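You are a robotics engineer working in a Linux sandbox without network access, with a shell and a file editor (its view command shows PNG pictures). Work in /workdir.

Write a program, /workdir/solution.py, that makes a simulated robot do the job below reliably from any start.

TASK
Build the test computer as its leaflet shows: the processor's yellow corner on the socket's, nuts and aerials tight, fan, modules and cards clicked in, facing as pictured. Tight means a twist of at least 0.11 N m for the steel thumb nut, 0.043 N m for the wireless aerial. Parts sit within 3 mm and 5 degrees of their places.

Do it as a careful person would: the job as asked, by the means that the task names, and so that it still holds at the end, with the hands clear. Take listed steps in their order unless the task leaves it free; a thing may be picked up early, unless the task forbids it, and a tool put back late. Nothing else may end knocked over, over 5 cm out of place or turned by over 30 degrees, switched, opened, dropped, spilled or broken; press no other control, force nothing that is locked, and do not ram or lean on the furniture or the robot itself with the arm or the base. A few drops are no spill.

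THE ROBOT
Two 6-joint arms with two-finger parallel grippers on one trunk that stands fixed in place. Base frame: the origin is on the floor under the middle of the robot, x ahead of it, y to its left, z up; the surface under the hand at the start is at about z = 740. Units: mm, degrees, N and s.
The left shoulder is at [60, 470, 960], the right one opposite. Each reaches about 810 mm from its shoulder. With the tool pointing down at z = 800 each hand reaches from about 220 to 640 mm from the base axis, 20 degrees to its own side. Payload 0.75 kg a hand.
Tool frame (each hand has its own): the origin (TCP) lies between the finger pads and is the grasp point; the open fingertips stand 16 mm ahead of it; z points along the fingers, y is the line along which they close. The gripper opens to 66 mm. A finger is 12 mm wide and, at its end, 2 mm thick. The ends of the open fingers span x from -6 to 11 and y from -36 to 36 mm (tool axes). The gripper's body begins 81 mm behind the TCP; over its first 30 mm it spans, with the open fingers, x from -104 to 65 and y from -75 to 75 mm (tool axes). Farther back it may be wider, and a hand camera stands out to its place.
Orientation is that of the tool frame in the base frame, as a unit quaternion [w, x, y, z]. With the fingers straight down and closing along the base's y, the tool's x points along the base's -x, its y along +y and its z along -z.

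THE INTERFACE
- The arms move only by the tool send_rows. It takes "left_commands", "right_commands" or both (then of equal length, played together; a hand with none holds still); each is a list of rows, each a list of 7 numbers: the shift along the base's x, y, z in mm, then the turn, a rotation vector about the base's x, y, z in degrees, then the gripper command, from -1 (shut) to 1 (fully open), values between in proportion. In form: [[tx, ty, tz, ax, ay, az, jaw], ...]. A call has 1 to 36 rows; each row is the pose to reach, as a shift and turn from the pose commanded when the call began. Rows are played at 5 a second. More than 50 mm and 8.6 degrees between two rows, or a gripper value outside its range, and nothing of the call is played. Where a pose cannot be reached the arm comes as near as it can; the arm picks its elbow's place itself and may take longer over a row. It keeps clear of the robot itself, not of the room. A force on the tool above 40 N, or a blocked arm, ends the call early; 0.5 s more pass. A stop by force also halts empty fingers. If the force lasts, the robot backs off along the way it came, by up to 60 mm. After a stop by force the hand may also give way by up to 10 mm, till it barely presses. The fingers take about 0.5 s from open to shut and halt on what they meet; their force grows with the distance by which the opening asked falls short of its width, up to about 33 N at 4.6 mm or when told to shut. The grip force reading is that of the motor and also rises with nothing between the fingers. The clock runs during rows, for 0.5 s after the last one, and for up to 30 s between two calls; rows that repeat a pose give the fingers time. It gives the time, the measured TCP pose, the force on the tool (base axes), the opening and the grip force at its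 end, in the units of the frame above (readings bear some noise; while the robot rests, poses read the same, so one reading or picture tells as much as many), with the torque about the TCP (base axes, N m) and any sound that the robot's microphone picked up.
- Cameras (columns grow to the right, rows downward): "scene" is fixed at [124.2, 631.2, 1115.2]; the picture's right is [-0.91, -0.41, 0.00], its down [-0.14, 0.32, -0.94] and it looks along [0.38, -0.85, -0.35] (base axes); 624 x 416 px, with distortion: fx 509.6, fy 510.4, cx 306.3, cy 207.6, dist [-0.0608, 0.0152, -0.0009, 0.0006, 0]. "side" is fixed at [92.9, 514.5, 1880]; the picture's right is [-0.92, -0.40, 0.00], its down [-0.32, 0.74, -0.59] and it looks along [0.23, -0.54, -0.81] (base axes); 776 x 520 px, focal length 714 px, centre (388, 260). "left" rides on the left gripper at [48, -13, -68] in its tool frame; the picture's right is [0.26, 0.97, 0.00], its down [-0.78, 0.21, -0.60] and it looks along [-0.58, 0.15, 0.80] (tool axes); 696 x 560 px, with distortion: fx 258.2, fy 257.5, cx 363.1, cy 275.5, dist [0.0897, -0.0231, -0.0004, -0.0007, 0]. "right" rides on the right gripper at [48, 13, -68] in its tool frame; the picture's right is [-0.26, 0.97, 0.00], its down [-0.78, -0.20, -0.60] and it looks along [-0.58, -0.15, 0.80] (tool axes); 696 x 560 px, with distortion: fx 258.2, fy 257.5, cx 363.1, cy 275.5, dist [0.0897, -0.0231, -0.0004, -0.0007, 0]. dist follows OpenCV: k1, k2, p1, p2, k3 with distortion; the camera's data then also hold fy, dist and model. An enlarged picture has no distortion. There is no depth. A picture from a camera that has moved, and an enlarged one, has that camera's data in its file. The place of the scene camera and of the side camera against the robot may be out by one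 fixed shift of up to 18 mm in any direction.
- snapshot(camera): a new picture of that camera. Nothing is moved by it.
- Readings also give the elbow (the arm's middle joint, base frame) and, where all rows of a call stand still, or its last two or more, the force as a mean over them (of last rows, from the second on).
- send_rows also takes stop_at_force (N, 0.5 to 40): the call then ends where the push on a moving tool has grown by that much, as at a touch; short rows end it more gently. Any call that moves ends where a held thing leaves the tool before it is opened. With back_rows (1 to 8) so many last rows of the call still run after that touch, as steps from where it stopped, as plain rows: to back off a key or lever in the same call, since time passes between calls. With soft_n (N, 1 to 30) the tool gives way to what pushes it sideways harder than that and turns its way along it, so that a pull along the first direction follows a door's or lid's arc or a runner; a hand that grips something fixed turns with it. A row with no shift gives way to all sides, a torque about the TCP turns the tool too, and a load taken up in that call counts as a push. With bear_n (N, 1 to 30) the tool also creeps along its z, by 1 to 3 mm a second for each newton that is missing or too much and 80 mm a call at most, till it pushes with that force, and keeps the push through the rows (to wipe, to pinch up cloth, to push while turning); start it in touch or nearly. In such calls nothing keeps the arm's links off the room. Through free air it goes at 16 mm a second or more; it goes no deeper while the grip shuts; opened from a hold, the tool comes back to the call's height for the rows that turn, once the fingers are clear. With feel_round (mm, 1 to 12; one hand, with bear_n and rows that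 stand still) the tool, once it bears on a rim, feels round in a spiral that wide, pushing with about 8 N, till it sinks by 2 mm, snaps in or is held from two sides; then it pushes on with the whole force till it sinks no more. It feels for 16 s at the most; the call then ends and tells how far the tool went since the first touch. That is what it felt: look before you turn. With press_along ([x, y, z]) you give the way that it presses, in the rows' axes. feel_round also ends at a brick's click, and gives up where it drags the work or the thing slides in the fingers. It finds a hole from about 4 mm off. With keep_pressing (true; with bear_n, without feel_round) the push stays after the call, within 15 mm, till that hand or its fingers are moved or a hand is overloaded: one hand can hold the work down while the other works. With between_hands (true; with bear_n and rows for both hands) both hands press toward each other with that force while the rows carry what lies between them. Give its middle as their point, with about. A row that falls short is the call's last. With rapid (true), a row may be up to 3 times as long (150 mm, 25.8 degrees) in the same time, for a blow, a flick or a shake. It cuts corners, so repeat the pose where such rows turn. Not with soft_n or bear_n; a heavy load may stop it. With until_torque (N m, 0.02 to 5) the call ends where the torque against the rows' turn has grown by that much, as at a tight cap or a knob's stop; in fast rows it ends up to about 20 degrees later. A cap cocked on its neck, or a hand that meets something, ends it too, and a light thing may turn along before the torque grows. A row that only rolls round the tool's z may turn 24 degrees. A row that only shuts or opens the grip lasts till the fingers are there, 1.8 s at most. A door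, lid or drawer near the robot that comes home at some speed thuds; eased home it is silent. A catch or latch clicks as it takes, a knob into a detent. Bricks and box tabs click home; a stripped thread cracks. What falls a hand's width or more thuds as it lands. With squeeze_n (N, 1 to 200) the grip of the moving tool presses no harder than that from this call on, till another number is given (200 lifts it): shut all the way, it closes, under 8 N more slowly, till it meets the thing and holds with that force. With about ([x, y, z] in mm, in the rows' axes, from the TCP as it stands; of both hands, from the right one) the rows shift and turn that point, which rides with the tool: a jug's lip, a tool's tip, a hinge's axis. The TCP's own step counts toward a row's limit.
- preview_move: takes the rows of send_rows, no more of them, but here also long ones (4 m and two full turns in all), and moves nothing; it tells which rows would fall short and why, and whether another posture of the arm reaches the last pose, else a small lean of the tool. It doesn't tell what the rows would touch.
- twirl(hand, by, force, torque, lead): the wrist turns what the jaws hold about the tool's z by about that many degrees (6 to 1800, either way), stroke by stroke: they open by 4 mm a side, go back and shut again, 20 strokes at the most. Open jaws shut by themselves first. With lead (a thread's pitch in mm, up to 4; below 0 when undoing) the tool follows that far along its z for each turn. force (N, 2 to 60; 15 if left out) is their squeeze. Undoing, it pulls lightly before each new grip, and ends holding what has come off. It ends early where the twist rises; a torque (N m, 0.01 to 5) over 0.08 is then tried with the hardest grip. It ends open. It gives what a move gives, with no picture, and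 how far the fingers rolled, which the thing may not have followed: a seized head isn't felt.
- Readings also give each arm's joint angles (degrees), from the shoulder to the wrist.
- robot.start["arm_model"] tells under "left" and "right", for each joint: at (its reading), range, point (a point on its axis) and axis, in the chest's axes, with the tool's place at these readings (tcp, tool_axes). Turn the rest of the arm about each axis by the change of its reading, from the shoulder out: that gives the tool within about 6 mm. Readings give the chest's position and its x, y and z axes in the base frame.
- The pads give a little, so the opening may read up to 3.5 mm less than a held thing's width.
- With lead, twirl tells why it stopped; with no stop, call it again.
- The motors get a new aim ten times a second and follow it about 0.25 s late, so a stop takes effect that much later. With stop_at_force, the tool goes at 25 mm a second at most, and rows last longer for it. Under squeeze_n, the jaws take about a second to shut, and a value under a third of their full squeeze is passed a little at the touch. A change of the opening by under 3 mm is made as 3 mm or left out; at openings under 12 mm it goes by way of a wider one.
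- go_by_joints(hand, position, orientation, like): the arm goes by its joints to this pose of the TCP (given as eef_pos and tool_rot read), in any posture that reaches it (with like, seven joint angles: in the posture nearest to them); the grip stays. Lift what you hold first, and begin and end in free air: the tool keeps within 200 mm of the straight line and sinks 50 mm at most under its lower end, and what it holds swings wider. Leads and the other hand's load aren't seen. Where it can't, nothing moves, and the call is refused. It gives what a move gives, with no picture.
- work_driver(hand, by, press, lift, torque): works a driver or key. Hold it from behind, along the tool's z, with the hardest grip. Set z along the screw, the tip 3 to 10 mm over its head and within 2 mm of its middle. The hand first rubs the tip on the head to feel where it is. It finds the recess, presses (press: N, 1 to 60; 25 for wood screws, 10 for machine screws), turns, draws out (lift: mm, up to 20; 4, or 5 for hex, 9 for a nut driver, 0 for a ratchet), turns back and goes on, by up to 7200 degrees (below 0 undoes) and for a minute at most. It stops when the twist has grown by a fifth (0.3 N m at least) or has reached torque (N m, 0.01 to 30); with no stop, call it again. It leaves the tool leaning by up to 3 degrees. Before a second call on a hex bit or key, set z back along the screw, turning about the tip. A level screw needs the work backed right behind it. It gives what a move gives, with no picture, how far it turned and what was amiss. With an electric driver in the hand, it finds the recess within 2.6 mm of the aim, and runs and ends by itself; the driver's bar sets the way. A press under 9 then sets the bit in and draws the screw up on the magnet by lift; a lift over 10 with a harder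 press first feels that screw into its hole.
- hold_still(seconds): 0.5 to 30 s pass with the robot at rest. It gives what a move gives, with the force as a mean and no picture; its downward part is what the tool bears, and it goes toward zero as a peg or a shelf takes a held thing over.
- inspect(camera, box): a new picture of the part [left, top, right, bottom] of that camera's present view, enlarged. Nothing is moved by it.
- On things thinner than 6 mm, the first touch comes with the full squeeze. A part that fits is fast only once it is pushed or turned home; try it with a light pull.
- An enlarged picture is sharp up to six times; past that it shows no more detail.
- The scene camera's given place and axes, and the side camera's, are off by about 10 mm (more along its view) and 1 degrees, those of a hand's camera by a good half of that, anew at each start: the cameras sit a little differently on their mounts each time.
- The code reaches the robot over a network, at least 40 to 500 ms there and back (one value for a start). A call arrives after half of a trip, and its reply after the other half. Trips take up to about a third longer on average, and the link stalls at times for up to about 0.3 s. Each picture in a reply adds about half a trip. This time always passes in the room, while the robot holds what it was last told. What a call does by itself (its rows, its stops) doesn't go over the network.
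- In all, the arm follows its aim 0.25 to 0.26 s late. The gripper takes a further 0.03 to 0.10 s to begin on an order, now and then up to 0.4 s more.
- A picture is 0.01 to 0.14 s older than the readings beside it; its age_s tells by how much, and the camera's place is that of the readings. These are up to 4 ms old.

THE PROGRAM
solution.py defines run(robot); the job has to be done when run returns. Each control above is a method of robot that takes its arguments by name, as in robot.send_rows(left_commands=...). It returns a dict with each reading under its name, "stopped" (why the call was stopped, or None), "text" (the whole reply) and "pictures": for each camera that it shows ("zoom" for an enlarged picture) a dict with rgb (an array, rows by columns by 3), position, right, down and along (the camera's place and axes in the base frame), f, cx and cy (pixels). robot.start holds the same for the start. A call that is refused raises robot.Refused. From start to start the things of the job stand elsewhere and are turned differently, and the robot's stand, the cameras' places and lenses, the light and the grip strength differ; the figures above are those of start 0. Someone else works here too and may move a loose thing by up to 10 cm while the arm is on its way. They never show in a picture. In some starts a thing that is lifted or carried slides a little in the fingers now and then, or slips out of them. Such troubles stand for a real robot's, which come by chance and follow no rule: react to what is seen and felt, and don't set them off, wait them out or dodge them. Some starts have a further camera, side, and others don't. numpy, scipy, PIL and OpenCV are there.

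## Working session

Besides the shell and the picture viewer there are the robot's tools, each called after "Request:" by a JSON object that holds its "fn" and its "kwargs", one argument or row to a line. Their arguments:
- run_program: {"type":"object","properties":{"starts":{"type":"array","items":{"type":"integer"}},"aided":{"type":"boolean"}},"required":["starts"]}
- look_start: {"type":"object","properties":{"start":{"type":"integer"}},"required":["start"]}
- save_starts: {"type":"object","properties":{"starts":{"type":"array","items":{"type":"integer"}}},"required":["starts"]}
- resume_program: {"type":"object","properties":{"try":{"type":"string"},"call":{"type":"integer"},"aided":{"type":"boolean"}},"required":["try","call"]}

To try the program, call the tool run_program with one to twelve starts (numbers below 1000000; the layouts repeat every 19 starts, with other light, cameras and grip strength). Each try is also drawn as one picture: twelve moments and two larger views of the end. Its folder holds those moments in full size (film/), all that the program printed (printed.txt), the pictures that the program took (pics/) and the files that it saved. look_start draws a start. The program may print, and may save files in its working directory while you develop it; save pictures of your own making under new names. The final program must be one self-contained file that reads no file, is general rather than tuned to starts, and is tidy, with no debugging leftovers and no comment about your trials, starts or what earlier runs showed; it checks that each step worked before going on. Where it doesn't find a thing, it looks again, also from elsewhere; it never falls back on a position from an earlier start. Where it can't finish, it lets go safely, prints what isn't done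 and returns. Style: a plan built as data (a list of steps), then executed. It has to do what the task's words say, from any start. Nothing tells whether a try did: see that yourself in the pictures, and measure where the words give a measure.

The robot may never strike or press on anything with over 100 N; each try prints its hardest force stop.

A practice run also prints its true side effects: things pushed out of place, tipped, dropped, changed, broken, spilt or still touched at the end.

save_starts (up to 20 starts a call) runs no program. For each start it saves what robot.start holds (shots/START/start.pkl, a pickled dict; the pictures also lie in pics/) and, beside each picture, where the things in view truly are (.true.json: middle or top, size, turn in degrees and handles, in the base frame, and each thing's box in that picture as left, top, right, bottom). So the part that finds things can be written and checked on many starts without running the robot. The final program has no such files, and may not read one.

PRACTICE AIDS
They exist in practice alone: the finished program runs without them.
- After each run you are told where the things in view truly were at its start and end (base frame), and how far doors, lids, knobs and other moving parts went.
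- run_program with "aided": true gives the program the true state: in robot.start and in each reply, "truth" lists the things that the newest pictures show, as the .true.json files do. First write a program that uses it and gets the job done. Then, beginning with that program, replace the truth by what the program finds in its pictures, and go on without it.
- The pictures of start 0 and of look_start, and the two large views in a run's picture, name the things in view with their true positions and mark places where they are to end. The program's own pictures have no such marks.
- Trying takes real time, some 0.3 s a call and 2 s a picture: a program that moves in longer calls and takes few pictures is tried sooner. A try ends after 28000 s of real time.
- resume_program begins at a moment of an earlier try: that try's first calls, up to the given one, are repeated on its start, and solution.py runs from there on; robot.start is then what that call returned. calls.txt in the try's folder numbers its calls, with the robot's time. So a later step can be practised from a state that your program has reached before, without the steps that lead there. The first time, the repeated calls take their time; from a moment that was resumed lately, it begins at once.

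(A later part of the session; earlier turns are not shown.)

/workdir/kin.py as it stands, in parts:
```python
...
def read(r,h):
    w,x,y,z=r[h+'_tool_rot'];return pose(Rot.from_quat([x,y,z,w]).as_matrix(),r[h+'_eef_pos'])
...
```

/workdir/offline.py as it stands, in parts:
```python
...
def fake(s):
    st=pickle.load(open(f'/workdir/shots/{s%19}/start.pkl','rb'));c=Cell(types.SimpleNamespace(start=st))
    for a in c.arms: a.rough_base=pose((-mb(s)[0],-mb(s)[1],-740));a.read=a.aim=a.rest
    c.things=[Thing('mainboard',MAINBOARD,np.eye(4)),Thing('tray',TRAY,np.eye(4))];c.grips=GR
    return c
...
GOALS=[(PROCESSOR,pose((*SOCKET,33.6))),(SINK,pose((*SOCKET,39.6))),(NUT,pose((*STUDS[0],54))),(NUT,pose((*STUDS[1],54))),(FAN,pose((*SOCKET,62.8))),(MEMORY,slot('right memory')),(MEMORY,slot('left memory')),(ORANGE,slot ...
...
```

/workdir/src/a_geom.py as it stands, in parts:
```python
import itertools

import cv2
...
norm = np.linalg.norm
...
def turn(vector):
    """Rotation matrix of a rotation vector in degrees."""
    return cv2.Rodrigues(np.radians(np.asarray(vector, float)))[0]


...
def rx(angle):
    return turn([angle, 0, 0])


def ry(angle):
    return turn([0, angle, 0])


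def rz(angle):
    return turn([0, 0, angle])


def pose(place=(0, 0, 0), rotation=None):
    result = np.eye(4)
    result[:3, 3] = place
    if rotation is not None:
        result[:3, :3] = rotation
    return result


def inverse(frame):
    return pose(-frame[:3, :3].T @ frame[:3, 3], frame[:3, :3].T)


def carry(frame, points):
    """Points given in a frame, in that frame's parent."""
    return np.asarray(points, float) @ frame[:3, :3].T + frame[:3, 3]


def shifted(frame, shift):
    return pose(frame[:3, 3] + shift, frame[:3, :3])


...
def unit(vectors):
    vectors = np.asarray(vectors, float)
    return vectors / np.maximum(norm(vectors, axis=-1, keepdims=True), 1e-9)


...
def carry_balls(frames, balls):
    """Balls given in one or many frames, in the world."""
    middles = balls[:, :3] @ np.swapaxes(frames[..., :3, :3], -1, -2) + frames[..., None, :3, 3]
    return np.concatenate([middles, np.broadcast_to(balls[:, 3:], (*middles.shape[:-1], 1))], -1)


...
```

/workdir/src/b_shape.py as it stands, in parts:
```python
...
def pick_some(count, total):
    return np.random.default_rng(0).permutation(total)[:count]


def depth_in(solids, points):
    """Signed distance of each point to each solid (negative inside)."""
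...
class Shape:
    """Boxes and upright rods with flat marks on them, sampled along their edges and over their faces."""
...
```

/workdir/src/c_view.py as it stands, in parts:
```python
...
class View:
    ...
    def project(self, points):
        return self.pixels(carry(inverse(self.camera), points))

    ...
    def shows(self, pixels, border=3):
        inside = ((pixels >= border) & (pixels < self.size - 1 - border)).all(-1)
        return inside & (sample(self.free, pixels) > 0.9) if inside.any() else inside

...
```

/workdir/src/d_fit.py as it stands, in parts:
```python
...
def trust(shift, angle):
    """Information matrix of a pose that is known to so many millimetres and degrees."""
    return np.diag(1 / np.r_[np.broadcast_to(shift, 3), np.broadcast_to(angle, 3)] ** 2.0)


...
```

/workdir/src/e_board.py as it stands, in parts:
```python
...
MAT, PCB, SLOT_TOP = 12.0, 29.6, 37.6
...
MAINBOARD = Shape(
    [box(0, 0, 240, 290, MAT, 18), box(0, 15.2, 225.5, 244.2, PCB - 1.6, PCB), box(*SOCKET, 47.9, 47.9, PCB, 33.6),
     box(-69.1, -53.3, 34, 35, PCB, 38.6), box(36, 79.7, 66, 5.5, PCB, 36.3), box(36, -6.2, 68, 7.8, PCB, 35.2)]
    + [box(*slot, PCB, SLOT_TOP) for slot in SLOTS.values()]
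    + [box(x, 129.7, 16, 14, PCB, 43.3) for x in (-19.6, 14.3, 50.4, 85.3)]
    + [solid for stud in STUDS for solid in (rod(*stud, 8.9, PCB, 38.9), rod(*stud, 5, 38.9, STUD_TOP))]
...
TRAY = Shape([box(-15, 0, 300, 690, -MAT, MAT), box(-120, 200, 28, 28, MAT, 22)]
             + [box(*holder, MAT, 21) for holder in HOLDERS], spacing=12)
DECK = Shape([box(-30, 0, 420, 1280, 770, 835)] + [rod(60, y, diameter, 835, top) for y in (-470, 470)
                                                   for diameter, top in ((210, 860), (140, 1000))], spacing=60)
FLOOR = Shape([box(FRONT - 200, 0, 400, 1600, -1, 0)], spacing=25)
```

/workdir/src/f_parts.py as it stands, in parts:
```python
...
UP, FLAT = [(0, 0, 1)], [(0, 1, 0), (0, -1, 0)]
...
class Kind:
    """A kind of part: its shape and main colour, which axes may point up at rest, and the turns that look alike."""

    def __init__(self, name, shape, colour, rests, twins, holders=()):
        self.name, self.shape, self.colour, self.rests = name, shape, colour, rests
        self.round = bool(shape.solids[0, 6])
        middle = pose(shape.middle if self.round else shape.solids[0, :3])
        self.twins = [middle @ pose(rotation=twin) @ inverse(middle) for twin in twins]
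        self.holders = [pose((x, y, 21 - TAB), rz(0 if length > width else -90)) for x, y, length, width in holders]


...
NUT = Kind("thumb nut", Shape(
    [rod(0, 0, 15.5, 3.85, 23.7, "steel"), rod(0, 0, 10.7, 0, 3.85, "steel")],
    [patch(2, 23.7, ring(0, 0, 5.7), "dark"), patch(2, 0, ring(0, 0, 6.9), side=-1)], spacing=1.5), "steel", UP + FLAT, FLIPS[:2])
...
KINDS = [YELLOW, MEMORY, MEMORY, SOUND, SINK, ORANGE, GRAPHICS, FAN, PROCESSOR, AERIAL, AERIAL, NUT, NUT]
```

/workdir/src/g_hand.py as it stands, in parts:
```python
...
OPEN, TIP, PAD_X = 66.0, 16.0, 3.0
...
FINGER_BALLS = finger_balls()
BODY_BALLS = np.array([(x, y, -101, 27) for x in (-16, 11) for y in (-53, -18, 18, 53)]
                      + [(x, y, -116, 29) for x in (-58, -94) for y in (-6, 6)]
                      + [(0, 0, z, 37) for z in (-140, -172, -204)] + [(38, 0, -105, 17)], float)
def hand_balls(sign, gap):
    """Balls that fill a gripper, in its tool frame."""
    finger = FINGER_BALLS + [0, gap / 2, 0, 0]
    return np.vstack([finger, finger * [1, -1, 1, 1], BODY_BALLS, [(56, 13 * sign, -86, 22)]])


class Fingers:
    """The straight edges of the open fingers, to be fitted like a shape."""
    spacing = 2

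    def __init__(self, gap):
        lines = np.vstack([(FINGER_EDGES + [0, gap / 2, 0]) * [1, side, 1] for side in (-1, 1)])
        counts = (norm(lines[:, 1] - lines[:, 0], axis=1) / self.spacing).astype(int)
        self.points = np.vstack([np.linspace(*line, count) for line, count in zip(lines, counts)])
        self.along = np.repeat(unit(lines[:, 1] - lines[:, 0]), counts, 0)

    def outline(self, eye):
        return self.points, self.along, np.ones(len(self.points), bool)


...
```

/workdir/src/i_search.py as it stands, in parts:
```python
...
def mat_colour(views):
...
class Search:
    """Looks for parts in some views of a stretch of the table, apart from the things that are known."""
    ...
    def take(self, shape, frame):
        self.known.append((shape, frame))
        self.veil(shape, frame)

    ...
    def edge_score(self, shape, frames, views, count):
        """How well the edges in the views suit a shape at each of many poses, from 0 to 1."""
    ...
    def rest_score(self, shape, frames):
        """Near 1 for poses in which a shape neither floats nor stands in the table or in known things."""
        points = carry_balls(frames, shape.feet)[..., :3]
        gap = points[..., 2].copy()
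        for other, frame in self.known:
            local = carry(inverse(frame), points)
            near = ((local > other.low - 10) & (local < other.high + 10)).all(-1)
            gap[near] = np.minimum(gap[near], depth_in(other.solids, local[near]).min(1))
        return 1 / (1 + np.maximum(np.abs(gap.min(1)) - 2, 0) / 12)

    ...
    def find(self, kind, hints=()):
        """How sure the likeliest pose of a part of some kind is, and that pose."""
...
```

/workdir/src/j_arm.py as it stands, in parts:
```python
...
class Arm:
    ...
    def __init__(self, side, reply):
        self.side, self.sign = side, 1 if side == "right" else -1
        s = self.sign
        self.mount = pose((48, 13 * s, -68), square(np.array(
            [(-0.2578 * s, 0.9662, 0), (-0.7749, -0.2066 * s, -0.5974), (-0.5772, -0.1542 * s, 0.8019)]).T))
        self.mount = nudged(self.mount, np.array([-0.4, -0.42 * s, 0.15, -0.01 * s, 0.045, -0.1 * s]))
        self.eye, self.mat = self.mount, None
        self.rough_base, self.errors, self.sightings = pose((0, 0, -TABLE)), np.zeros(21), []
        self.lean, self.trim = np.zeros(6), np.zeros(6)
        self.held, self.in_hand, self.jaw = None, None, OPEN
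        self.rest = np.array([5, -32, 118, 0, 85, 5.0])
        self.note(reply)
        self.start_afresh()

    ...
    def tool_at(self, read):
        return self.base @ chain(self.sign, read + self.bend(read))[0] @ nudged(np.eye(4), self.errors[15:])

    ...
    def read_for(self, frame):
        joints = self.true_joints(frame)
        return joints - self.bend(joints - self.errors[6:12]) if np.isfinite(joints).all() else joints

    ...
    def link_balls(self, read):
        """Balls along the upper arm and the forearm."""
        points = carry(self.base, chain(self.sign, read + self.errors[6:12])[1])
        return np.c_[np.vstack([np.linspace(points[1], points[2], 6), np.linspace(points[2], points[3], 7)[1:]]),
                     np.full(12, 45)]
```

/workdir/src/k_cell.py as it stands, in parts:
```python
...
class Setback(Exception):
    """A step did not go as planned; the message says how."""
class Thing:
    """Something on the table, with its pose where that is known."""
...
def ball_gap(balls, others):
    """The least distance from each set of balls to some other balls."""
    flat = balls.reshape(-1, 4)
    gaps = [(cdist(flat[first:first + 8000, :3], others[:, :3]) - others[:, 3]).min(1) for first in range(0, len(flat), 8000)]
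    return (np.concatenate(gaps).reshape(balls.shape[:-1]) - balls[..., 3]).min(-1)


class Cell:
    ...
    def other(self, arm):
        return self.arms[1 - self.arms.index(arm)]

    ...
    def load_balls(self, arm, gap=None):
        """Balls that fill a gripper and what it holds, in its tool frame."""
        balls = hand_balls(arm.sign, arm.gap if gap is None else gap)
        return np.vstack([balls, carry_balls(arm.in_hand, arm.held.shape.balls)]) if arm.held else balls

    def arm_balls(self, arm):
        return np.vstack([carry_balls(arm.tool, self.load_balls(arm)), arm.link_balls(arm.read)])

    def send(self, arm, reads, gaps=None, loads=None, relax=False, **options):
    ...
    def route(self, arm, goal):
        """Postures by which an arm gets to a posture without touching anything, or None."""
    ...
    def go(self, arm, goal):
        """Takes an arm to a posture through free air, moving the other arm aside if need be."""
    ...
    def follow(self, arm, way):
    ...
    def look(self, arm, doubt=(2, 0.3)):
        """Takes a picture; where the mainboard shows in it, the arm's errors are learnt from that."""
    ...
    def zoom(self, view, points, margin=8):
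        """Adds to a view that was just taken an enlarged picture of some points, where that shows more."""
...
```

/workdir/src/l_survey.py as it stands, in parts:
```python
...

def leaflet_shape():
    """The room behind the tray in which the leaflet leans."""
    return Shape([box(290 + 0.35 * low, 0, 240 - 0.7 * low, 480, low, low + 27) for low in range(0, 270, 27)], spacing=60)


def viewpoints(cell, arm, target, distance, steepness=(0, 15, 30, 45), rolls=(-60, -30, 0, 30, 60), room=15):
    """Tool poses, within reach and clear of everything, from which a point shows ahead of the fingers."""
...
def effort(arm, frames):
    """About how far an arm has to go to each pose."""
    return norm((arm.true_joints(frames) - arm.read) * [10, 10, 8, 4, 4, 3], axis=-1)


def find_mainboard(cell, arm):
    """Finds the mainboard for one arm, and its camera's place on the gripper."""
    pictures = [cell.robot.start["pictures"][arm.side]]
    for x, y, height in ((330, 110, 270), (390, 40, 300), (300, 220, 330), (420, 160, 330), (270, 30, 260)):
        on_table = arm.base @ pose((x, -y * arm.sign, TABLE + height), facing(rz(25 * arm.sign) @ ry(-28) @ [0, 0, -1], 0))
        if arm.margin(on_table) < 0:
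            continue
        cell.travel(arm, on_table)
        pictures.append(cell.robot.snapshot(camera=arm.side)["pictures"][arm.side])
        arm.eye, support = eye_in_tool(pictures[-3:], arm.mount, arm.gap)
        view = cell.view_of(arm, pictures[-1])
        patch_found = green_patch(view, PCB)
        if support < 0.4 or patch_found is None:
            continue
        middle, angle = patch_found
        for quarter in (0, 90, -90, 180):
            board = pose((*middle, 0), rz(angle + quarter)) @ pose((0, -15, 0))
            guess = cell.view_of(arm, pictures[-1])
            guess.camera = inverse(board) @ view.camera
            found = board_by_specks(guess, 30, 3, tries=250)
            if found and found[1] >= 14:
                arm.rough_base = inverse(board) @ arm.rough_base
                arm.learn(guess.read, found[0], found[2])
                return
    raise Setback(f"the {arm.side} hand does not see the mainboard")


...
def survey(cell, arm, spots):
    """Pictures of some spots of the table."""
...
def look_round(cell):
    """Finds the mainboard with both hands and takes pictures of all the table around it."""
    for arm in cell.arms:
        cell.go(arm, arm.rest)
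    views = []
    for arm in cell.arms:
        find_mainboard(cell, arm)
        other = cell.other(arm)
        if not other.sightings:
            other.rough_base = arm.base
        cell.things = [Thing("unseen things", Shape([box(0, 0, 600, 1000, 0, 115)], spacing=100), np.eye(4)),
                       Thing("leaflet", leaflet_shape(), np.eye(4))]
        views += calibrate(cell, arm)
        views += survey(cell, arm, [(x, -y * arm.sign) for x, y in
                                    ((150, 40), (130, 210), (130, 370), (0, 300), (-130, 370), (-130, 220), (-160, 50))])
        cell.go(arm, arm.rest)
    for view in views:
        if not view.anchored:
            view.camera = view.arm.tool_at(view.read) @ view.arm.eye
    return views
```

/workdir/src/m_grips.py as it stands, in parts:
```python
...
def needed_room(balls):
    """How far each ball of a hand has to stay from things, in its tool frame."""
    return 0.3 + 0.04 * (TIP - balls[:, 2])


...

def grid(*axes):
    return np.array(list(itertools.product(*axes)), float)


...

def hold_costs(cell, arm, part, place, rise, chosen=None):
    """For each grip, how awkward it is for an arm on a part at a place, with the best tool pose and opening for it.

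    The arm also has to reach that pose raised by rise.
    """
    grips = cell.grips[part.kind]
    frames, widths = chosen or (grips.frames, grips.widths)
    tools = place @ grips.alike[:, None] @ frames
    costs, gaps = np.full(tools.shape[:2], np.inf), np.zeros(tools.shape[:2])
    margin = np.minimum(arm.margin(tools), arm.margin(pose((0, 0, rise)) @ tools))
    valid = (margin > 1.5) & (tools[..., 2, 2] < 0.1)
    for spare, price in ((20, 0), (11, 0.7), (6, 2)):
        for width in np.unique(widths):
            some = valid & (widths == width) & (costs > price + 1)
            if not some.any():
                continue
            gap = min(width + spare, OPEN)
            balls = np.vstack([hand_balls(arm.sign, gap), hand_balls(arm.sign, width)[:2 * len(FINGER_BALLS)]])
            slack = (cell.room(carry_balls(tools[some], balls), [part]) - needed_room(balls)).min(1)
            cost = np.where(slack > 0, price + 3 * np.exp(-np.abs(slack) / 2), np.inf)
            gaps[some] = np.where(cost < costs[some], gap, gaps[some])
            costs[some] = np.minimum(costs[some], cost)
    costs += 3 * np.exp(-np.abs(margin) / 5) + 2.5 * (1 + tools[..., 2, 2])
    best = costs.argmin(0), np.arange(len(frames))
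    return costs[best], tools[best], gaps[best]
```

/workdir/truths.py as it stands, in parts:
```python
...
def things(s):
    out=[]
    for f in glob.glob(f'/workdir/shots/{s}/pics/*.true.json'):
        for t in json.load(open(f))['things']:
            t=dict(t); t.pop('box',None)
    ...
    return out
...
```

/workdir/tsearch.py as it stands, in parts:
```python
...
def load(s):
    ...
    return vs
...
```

View /tmp/a.png

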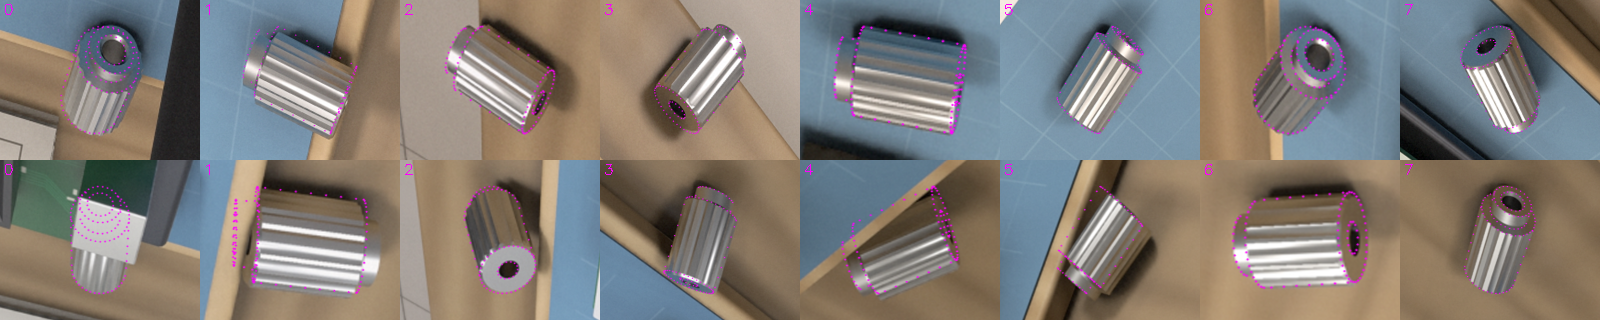

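```bash
cd /workdir && cat > edit.py <<'E'
def sub(p,*pairs):
    p='/workdir/src/'+p;s=open(p).read()
    for a,b in pairs:
        assert s.count(a)==1,(p,s.count(a),a);s=s.replace(a,b)
    open(p,'w').write(s)
def between(p,a,b,new):
    "replace from the start of a up to (not including) b; b None = end"
    p='/workdir/src/'+p;s=open(p).read();assert s.count(a)==1,(s.count(a),a);i=s.index(a);j=s.index(b,i+1) if b else len(s)
    open(p,'w').write(s[:i]+new+s[j:])
E
./py - <<'E'
from edit import *
sub('i_search.py',("np.maximum(np.abs(gap.min(1)) - 2, 0) / 12","np.maximum(np.abs(gap.min(1)) - 1.2, 0) / 9"))
sub('l_survey.py',('''                       Thing("leaflet", leaflet_shape(), np.eye(4))]
''','''                       Thing("leaflet", leaflet_shape(), np.eye(4)), Thing("deck", DECK, arm.base)]
'''),
('''    for view in views:
        if not view.anchored:
            view.camera = view.arm.tool_at(view.read) @ view.arm.eye
    return views''','''    for view in views:
        if not view.anchored:
            view.camera = view.arm.tool_at(view.read) @ view.arm.eye
    for arm in cell.arms:
        arm.mat = mat_colour([view for view in views if view.arm is arm])
    for view in views:
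        view.mat = view.arm.mat
    return views'''))
between('m_grips.py','def hold_costs(',None,'''def reach_costs(arm, place, grips, rise):
    """Tool poses for all grips on a part at a place, and how awkward each is for an arm, whatever is in the way.

    The arm also has to reach each pose raised by rise.
    """
    tools = place @ grips.alike[:, None] @ grips.frames
    costs = np.full(tools.shape[:2], np.inf)
    some = tools[..., 2, 2] < 0.1
    margin = np.minimum(arm.margin(tools[some]), arm.margin(pose((0, 0, rise)) @ tools[some])) + 1.2 * grips.taken(some)
    costs[some] = np.where(margin > 1.5, 3 * np.exp(-np.abs(margin) / 5) + 2.5 * (1 + tools[some][:, 2, 2]), np.inf)
    return costs, tools


def hold_costs(cell, arm, part, place, grips, rise=20):
    """For each grip, how awkward it is for an arm on a part at a place, with the best tool pose and opening for it."""
    reach, tools = reach_costs(arm, place, grips, rise)
    costs, gaps = np.full(reach.shape, np.inf), np.zeros(reach.shape)
    hopeful = np.isfinite(reach)
    hopeful[hopeful] = cell.room(carry_balls(tools[hopeful], BODY_BALLS), [part]).min(1) > 0
    for spare, price in ((20, 0), (11, 0.7), (6, 2)):
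        for width in np.unique(grips.widths):
            some = hopeful & (grips.widths == width) & (costs > price + 1)
            if not some.any():
                continue
            gap = min(width + spare, OPEN)
            balls = np.vstack([hand_balls(arm.sign, gap), hand_balls(arm.sign, width)[:2 * len(FINGER_BALLS)]])
            slack = (cell.room(carry_balls(tools[some], balls), [part]) - needed_room(balls)).min(1) + grips.taken(some)
            cost = np.where(slack > 0, price + 3 * np.exp(-np.abs(slack) / 2), np.inf)
            gaps[some] = np.where(cost < costs[some], gap, gaps[some])
            costs[some] = np.minimum(costs[some], cost)
    costs += reach
    best = costs.argmin(0), np.arange(len(grips.frames))
    return costs[best], tools[best], gaps[best]
''')
sub('m_grips.py',('''

def grid(*axes):''','''
    def only(self, some):
        fewer = copy.copy(self)
        fewer.frames, fewer.widths, fewer.flaws, fewer.pushes = (
            column[some] for column in (self.frames, self.widths, self.flaws, self.pushes))
        return fewer

    def with_taken(self, frame, width):
        """These grips and, last, one that is already taken and cannot be chosen anew."""
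        more = self.only(np.r_[:len(self.frames), np.argmin(norm((self.frames - frame)[:, :3] * [30, 30, 30, 1], axis=(1, 2)))])
        more.frames[-1], more.widths[-1], more.flaws[-1] = frame, width, np.inf
        return more

    def taken(self, some):
        return np.broadcast_to(np.isinf(self.flaws), some.shape)[some]


def grid(*axes):'''))
sub('a_geom.py',("import itertools\n","import copy\nimport itertools\n"))
E
cat > src/n_scene.py <<'E'
from m_grips import *


# ---------------------------------------------------------------- keeping track of the parts

SURE = 0.3
LEAFLET = Shape([box(0, 0, 1, 420, 0, 297)], spacing=10)
UNSEEN = Thing("unseen things", Shape([box(0, 0, 600, 1000, 0, 115)], spacing=100), np.eye(4), veil=1)


def find_leaflet(views):
    """The leaflet and the room behind it; all the room in which it may lean, if it does not show."""
    lean = pose((-96.4, 0, 5.2), ry(30))
    outline = carry(pose((290, 10, 0)) @ lean, LEAFLET.edges[:, 0])
    views = sorted(views, key=lambda view: -view.shows(view.project(outline)).sum())[:6]
    frames = np.array([pose((x, y, 0), rz(yaw)) @ lean
                       for x, y, yaw in grid(range(235, 350, 5), range(-50, 80, 6), np.arange(-15, 16, 1.5))])
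    scores = Search(views, [], []).edge_score(LEAFLET, frames, views, 60)
    frame, support = max((fit(LEAFLET, frame, views, (4, 2.5, 1.5), (frame, trust((10, 10, 1), (0.5, 0.5, 3))))
                          for frame in frames[np.argsort(-scores)[:4]]), key=lambda found: found[1])
    if support < 0.45:
        return Thing("leaflet", leaflet_shape(), np.eye(4), veil=0.6)
    return Thing("leaflet", Shape([box(47, 0, 100, 426, -10, 300)], spacing=30), frame, veil=0.4)


def search_in(cell, views, without=(), *stretch):
    """A search in some views, in which all things but some are known."""
    known = [thing for thing in cell.things if thing.frame is not None and thing not in (UNSEEN, *without)]
    return Search(views, [(thing.shape, thing.frame) for thing in known],
                  [(FLOOR, np.eye(4), 0.6)] + [(thing.shape, thing.frame, thing.veil) for thing in known], *stretch)


def take_stock(cell):
    """Looks round and finds all the parts."""
    views = look_round(cell)
    cell.things = [Thing("mainboard", MAINBOARD, np.eye(4), veil=0.4), Thing("tray", TRAY, np.eye(4), veil=1),
                   Thing("deck", DECK, cell.arms[0].base, veil=1), find_leaflet(views)]
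    search, doubtful = search_in(cell, views), []
    for kind in KINDS:
        sureness, frame = search.find(kind)
        cell.things.append(Thing(kind.name, kind.shape, frame, kind))
        if frame is not None:
            search.take(kind.shape, frame)
        if sureness < SURE:
            doubtful.append(cell.things[-1])
    for part in doubtful:
        with watchful(cell):
            locate(cell, part)


@contextlib.contextmanager
def watchful(cell):
    """Keeps the hands above anything that may lie on the table unseen."""
    cell.things.append(UNSEEN)
    try:
        yield
    finally:
        cell.things.remove(UNSEEN)


def visible_share(cell, arm, eyes, points, part):
    """For each eye, the share of some points that neither the things nor the other arm hide."""
    rays = unit(eyes[:, None] - points)
    steps = np.r_[6:40:6, 45:130:14, 150:260:25][:, None]
    probes = np.insert(points[:, None] + steps * rays[:, :, None], 3, 0, axis=-1)
    free = cell.room(probes, [part, UNSEEN]).min(-1) > 0
    return (free & (ball_gap(probes, cell.arm_balls(cell.other(arm), False)) > 1)).mean(1)


def vantage(cell, arms, part, points, eyes=(), steep=0.0):
    """Takes a hand to where its camera sees some points of a part well, and from another side than some eyes do."""
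    target, options = points.mean(0), []
    for arm in arms:
        frames = np.concatenate([viewpoints(cell, arm, target, distance, (0, 18, 35, 50), room=14).reshape(-1, 4, 4)
                                 for distance in (190, 240, 300, 370)])
        if len(frames):
            frames = frames[ball_gap(carry_balls(frames, coarse_hand(OPEN)), cell.arm_balls(cell.other(arm))) > 25]
        if not len(frames):
            continue
        cameras = (frames @ arm.eye)[:, :3, 3]
        sides = unit(cameras - target)
        novelty = np.minimum(cdist(sides, unit(np.array(eyes) - target)).min(1), 1) if len(eyes) else 0
        worth = novelty + steep * sides[:, 2] - 0.003 * norm(cameras - target, axis=1) - 0.0003 * effort(arm, frames)
        worth -= 0.5 * np.exp(-arm.margin(frames) / 6)
        some = np.argsort(-worth)[:260]
        worth = worth[some] + 2.5 * visible_share(cell, arm, cameras[some], points, part)
        options += [(worth[index], arm, frames[some[index]]) for index in np.argsort(-worth)[:24:4]]
    for _, arm, frame in sorted(options, key=lambda option: -option[0]):
        way = cell.route(arm, arm.read_for(frame))
        if way is not None:
            cell.follow(arm, way)
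            return arm
    return None


def close_view(cell, arm, points):
    return cell.zoom(cell.look(arm), points)


def examine(cell, part, arms):
    """Looks at a lying part from several sides, and fits it there or nearby; gives how sure that is."""
    views, sureness = [], 0
    for count in range(1, 5):
        points = carry(part.frame, part.shape.points[pick_some(8, len(part.shape.points))])
        eyes = [view.camera[:3, 3] for view in views]
        arm = (vantage(cell, arms[:1], part, points, eyes, 0.2 if views else 2)
               or vantage(cell, arms[1:], part, points, eyes, 0.2 if views else 2))
        if arm is None:
            break
        views.append(close_view(cell, arm, part.middle + 1.25 * (carry(part.frame, part.shape.corners) - part.middle)))
        if count >= (3 if part.kind is NUT else 2):
            search = search_in(cell, views, [part], part.middle[:2] - 130, part.middle[:2] + 130)
            sureness, frame = search.find(part.kind, [part.frame])
            moved = frame is not None and norm(carry(frame, part.shape.middle) - part.middle) > 0.5 * part.shape.radius
            if sureness > 0.6 * SURE:
                part.frame = frame
            if moved or sureness > SURE or sureness < 0.6 * SURE:
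                return 0.99 * SURE * (sureness > 0.6 * SURE) if moved else sureness
    return sureness


def seek(cell, part):
    """Looks over the whole table for a part whose place is not known."""
    part.frame, views = None, []
    with watchful(cell):
        for arm in cell.arms:
            cell.go(cell.other(arm), cell.other(arm).rest)
            views += survey(cell, arm, [(x, -y * arm.sign) for x, y in SPOTS + [(0, 70)]])
    part.frame = search_in(cell, views).find(part.kind)[1]


def locate(cell, part):
    """Makes sure where a lying part is."""
    for attempt in range(5):
        if part.frame is None:
            seek(cell, part)
        if part.frame is not None:
            sureness = examine(cell, part, sorted(cell.arms, key=lambda arm: norm(arm.shoulder - part.middle)))
            if sureness > SURE * (1 - 0.1 * attempt):
                return
            if sureness < 0.6 * SURE:
                part.frame = None
    raise Setback(f"the {part.name} is not to be found")
E
./py - <<'E'
from edit import *
sub('a_geom.py',("import copy\n","import contextlib\nimport copy\n"))
sub('l_survey.py',('''        views += survey(cell, arm, [(x, -y * arm.sign) for x, y in
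                                    ((150, 40), (130, 210), (130, 370), (0, 300), (-130, 370), (-130, 220), (-160, 50))])
''','''        views += survey(cell, arm, [(x, -y * arm.sign) for x, y in SPOTS])
'''),('''def leaflet_shape():''','''SPOTS = [(150, 40), (130, 210), (130, 370), (0, 300), (-130, 370), (-130, 220), (-160, 50)]
UNSEEN = Thing("unseen things", Shape([box(0, 0, 600, 1000, 0, 115)], spacing=100), np.eye(4), veil=1)


def leaflet_shape():'''),
('''[Thing("unseen things", Shape([box(0, 0, 600, 1000, 0, 115)], spacing=100), np.eye(4)),
                       Thing("leaflet"''','''[UNSEEN, Thing("leaflet"'''))
sub('n_scene.py',('''UNSEEN = Thing("unseen things", Shape([box(0, 0, 600, 1000, 0, 115)], spacing=100), np.eye(4), veil=1)
''',''))
sub('g_hand.py',('''

class Fingers:''','''

def coarse_hand(gap):
    """A few balls that hold a gripper."""
    finger = ((3.5, 1, 12, 6), (2, 5, 2, 9), (1, 9, -13, 13), (4, 14, -34, 22), (3, 16, -60, 28))
    return np.array([(x, side * (y + gap / 2), z, radius) for x, y, z, radius in finger for side in (-1, 1)]
                    + [(-2, -38, -101, 42), (-2, 38, -101, 42), (-76, 0, -116, 46), (52, 0, -92, 36), (0, 0, -170, 50)])


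class Fingers:'''))
sub('k_cell.py',('''    def arm_balls(self, arm):
        return np.vstack([carry_balls(arm.tool, self.load_balls(arm)), arm.link_balls(arm.read)])
''','''    def arm_balls(self, arm, with_load=True):
        balls = self.load_balls(arm) if with_load else hand_balls(arm.sign, arm.gap)
        return np.vstack([carry_balls(arm.tool, balls), arm.link_balls(arm.read)])
'''))
E
cat > src/o_plan.py <<'E'
from n_scene import *


# ---------------------------------------------------------------- choosing the grips that bring a part to its place

PUT_DOWN, HAND_OVER = 7.0, 6.0      # what a change of grip costs


def free_map(cell, without):
    """How far each 5 mm square of the table lies from things and from edges."""
    free = np.zeros((181, 91), np.uint8)
    free[5:-5, 5:-13] = 1
    for thing in cell.things:
        if thing.frame is None or thing in without or thing.name in ("deck", "leaflet"):
            continue
        for solid in thing.shape.solids:
            corners = carry(thing.frame, solid[:3] + solid[3:6] * grid((-1, 1), (-1, 1), (-1, 1)))
            outline = cv2.convexHull(map_cells(corners).astype(np.int32))
            if corners[:, 2].max() > MAT + 1 or thing.kind:
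                cv2.fillConvexPoly(free, outline, 0)
            cv2.polylines(free, [outline], True, 0, 1 + int(max(corners[:, 2].max() - 60, 0) / 6))
    return 5 * cv2.distanceTransform(free, cv2.DIST_L2, 3)


def map_cells(points):
    return np.clip((points[..., :2] + [225, 450]) / 5 + 0.5, 0, [90, 180]).astype(int)


def stations(cell, part, without):
    """Poses in which a part can be put down for a while, within reach of both arms or near one of them."""
    shape, free = part.shape, free_map(cell, without)
    spots = grid(range(-190, 160, 10), range(-420, 421, 10), (0,))
    spots[:, 2] = MAT * (depth_in(TRAY.solids[:1], spots)[:, 0] < 0)
    distances = np.array([norm((spots - arm.shoulder)[:, :2], axis=1) for arm in cell.arms])
    strains = np.vstack([np.maximum(np.abs(distances - 440) - 40, 0), np.maximum(distances.max(0) - 520, 0)])
    places = [holder for holder in part.kind.holders if not any(
        thing.frame is not None and thing not in without and thing.kind
        and ball_gap(carry_balls(holder, shape.balls), carry_balls(thing.frame, thing.shape.balls)) < 0 for thing in cell.things)]
    for up in part.kind.stands:
        height = np.abs(up) @ (shape.high - shape.middle)
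        for yaw in [0] if up in UP and part.kind.round else range(0, 360, 30):
            lying = pose((0, 0, height), rz(yaw) @ turn(90 * np.cross(up, UP[0]))) @ pose(-shape.middle)
            columns, rows = np.moveaxis(map_cells(spots[:, None] + carry(lying, shape.feet[:, :3])), -1, 0)
            room = free[rows, columns].min(1)
            worth = np.where(room > 7, np.minimum(room, 40) - 0.3 * strains, -np.inf)
            places += [shifted(lying, spots[index]) for index in set(worth.argmax(1)) if room[index] > 7]
    return places


def pair_costs(grips):
    """What it costs for two hands to hold a part by each two grips, and the turn of the second that does best."""
    hands = np.array([carry_balls(frame, coarse_hand(width + 10)) for frame, width in zip(grips.frames, grips.widths)])
    turns = grips.alike[::3] if grips.kind.round else grips.alike[:1]
    costs = np.full((len(turns), len(hands), len(hands)), np.inf)
    for cost, turning in zip(costs, turns):
        others = carry_balls(turning, hands.reshape(-1, 4))
        for row, hand, frame in zip(cost, hands, grips.frames):
            room = (cdist(hand[:, :3], others[:, :3]) - hand[:, 3:] - others[:, 3]).min(0).reshape(len(hands), -1).min(1)
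            alike = (turning @ grips.frames)[:, :3, 2] @ frame[:3, 2]
            row[:] = np.where((room > 2) & (alike < 0.6), HAND_OVER + 5 * np.exp(-np.abs(room) / 5) + alike ** 2, np.inf)
    return costs.min(0), turns[costs.argmin(0)]


def meeting(cell, part, frames, widths):
    """A low pose of a part at which the left and the right hand can hold it by a grip each, or None."""
    backed = [frame @ np.array([pose((0, 0, -back)) for back in (0, 15, 30, 50)]) for frame in frames]
    hands = [hand_balls(arm.sign, min(width + 10, OPEN)) for arm, width in zip(cell.arms, widths)]
    if min(ball_gap(carry_balls(backed[one], hands[one]), carry_balls(frames[1 - one], hands[1 - one])).min()
           for one in (0, 1)) < 2.5:
        return None
    left, right = frames[0][:3, 2], frames[1][:3, 2]
    across = unit(right - left)
    below = unit(left + right + 0.01 * frames[0][:3, 0] - across * (across @ (0.01 * frames[0][:3, 0])))
    upright = inverse(pose((frames[0][:3, 3] + frames[1][:3, 3]) / 2, np.c_[np.cross(below, across), across, -below]))
    middle = (cell.arms[0].shoulder + cell.arms[1].shoulder) / 2
    places = np.array([pose((middle[0] + x, middle[1] + y, z), rz(heading) @ rx(lean) @ ry(-tip)) @ upright
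                       for x, y, z, heading, lean, tip in grid((260, 330, 400), (-60, 0, 60), range(90, 260, 30), (-25, 0, 25),
                                                               (-25, 0, 25), (-30, 0, 30, 60, 90))])
    margin = np.min([arm.margin(places @ tool) for arm, tools in zip(cell.arms, backed) for tool in tools[::3]], 0)
    worth = np.minimum(margin, 20) - 0.15 * (places @ inverse(upright))[:, 2, 3]
    places = places[margin > 4][np.argsort(-worth[margin > 4])]
    balls = np.vstack([carry_balls(frame, coarse_hand(width + 10)) for frame, width in zip(frames, widths)]
                      + [part.shape.balls[::3]])
    free = cell.room(carry_balls(places, balls), [part]).min(1) > 22 if len(places) else np.zeros(0, bool)
    return places[free.argmax()] if free.any() else None


class Transfer:
    """The cheapest chain of grips that takes a part to a goal; without a goal, to any free spot."""

    def __init__(self, cell, part, goal, pushed=False):
        self.cell, self.part, self.goal = cell, part, goal
        self.grips = cell.grips[part.kind]
        if part.holder:
            self.grips = self.grips.with_taken(inverse(part.holder.in_hand), part.holder.width)
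        self.start, self.end = np.full((2, 2, len(self.grips.frames)), np.inf)
        if part.holder:
            self.start[cell.arms.index(part.holder), -1] = 0
        else:
            self.start = self.costs_at(part.frame) + self.grips.flaws
        if goal is not None:
            self.end = self.costs_at(goal) + np.where(pushed & ~self.grips.pushes, 2 * HAND_OVER, 0)

    def costs_at(self, place):
        return np.array([hold_costs(self.cell, arm, self.part, place, self.grips)[0] for arm in self.cell.arms])

    def keep_some_grips(self):
        """Goes on with the grips that suit the start or the end best, and an even share of the others."""
        count = len(self.grips.frames)
        some = set(pick_some(130, count)) | {count - 1}
        for costs in (*self.start, *(self.end + self.grips.flaws)):
            order = np.argsort(costs)[:np.isfinite(costs).sum()]
            some |= set(order[:25]) | set(order[pick_some(45, len(order))])
        some = sorted(some)
        self.grips, self.start, self.end = self.grips.only(some), self.start[:, some], self.end[:, some]

    def chain(self, tables, pairs):
        """The cheapest way as a cost and a list of (side, grip, what follows, where or to which grip)."""
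        values = [self.end if self.goal is not None else tables.min(0, initial=np.inf)]
        for _ in range(3):
            anew = values[-1] + self.grips.flaws
            waiting = PUT_DOWN + (tables + anew).min((1, 2), initial=np.inf)
            values.append(np.min([values[0], (tables + waiting[:, None, None]).min(0, initial=np.inf),
                                  (pairs + anew[::-1, None]).min(2)], 0))
        side, grip = np.unravel_index((self.start + values[-1]).argmin(), self.start.shape)
        cost, links = self.start[side, grip] + values[-1][side, grip], []
        while np.isfinite(cost) and values[-1][side, grip] < values[0][side, grip]:
            value, anew = values.pop()[side, grip], values[-1] + self.grips.flaws
            takers = pairs[grip] + anew[1 - side]
            if takers.min() <= value + 1e-6:
                links.append((side, grip, "hand over", takers.argmin()))
                side, grip = 1 - side, takers.argmin()
            else:
                totals = tables[:, side, grip, None, None] + tables + anew
                station, *taker = np.unravel_index(totals.argmin(), totals.shape)
                links.append((side, grip, "put down", station))
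                side, grip = taker
        last = ("set in", None) if self.goal is not None else ("put down", tables[:, side, grip].argmin() if len(tables) else 0)
        return cost, links + [(side, grip, *last)]

    def solve(self):
        """The first grip, what follows on it, and for that the place, or the other hand's grip and the meeting."""
        cell, part = self.cell, self.part
        direct = self.start + self.end
        if direct.min() < min(self.start.min() + (self.end + self.grips.flaws).min() + HAND_OVER, 1e9) + 3 * bool(part.holder):
            side, grip = np.unravel_index(direct.argmin(), direct.shape)
            return cell.arms[side], self.grips.only([grip]), "set in", self.goal
        if not np.isfinite(self.start).any() or not (self.goal is None or np.isfinite(self.end).any()):
            raise Setback(f"there is no room to hold the {part.name}")
        self.keep_some_grips()
        places = stations(cell, part, [part] * (self.goal is not None or part.holder is not None))
        tables = np.array([[rough_costs(arm, place, self.grips) for arm in cell.arms] for place in places])
        tables = tables.reshape(-1, *self.start.shape)
        (pairs, turns), checked, meetings = pair_costs(self.grips), set(), {}
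        for _ in range(80):
            cost, links = self.chain(tables, pairs)
            if not np.isfinite(cost):
                break
            sound = True
            for side, grip, action, detail in links:
                if action == "put down" and detail not in checked:
                    checked.add(detail)
                    tables[detail], sound = self.costs_at(places[detail]), False
                if action == "hand over":
                    frames = [self.grips.frames[grip], turns[grip, detail] @ self.grips.frames[detail]]
                    order = slice(None, None, 1 - 2 * side)
                    place = meeting(cell, part, frames[order], self.grips.widths[[grip, detail]][order])
                    meetings[grip, detail] = frames[1], self.grips.widths[detail], place
                    if place is None:
                        pairs[grip, detail], sound = np.inf, False
            if sound:
                side, grip, action, detail = links[0]
                self.links = cost, links
                target = self.goal if action == "set in" else places[detail] if action == "put down" else meetings[grip, detail]
                return cell.arms[side], self.grips.only([grip]), action, target
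        raise Setback(f"no chain of grips takes the {part.name} to its place")


def rough_costs(arm, place, grips):
    """The least that each grip may cost on a part that lies free at a place."""
    costs, tools = reach_costs(arm, place, grips, 20)
    level = carry(place, grips.kind.shape.feet[:, :3])[:, 2].min()
    some = np.isfinite(costs)
    balls = carry_balls(tools[some], np.vstack([BODY_BALLS, [(56, 0, -86, 22)]]))
    costs[some] += np.where((balls[..., 2] - balls[..., 3]).min(1) > level + 4, 0.7, np.inf)
    return costs.min(0)
E
./py - <<'E'
from edit import *
sub('f_parts.py',('''"""A kind of part: its shape and main colour, which axes may point up at rest, and the turns that look alike."""''',
'''"""A kind of part: its shape and main colour, which axes may point up at rest, and the turns that look alike."""'''),
('''        self.round = bool(shape.solids[0, 6])
''','''        self.round = bool(shape.solids[0, 6])
        size = shape.high - shape.low
        self.stands = [up for up in rests if np.abs(up) @ size < 2 * size.min()][:2]
'''))
sub('j_arm.py',("self.held, self.in_hand, self.jaw = None, None, OPEN","self.held, self.in_hand, self.width, self.jaw = None, None, 0.0, OPEN"))
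E
cat > tplan.py <<'E'
from offline import *
from o_plan import *
import offline
for k in set(KINDS): print(k.name,k.stands,end='; ')
print()
for s in map(int,sys.argv[1:]):
    c=fake(s);c.things+=[Thing('deck',DECK,c.arms[0].base),Thing('leaflet',Shape([box(47,0,100,426,-10,300)],spacing=30),pose((290,10,0))@pose((-96.4,0,5.2),ry(30)))]
    parts=[Thing(KINDS[i].name,KINDS[i].shape,X,KINDS[i]) for i,q,X in pickle.load(open(f'data/coarse{s}.pkl','rb'))];c.things+=parts
    for k,X in GOALS:
        p=[p for p in parts if p.kind is k and not p.fitted][0];t0=time.time();T=Transfer(c,p,X,True);T.links=None
        try: a,g,act,tg=T.solve();msg=f'{a.side} {act}'
        except Setback as e: msg=str(e)
        print(s,f'{k.name:14s}',f'{time.time()-t0:4.1f}s',msg,f'{(T.start+T.end).min():.1f}' if not T.links else f'{T.links[0]:.1f} '+' '.join('LR'[l[0]]+':'+l[2] for l in T.links[1]))
        p.frame=X if k is not NUT else shifted(X,[0,0,-11]);p.fitted=True
E
./py tplan.py 23
```

```text
fan [(0, 0, 1)]; yellow module [(0, 1, 0), (0, -1, 0)]; graphics card [(0, 1, 0), (0, -1, 0)]; thumb nut [(0, 0, 1), (0, 1, 0)]; processor [(0, 0, 1)]; memory stick [(0, 1, 0), (0, -1, 0)]; heat sink [(0, 0, 1), (0, 1, 0)]; sound card [(0, 1, 0), (0, -1, 0)]; orange module [(0, 1, 0), (0, -1, 0)]; aerial [(0, 1, 0), (0, -1, 0)]; 
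23 processor       0.4s left set in 2.4
23 heat sink       0.5s left set in 1.7
23 thumb nut       3.9s left hand over 11.0 L:hand over R:set in
23 thumb nut       2.2s left set in 1.3
23 fan             0.9s left set in 1.5
23 memory stick    0.7s right set in 0.4
23 memory stick    0.5s there is no room to hold the memory stick inf
23 orange module   0.5s right set in 0.1
23 yellow module   0.3s right set in 5.8
23 graphics card   0.9s right hand over 12.8 R:hand over L:set in
23 sound card      0.5s right set in 1.8
23 aerial          1.4s left set in 1.9
23 aerial          1.1s left set in 6.1
```

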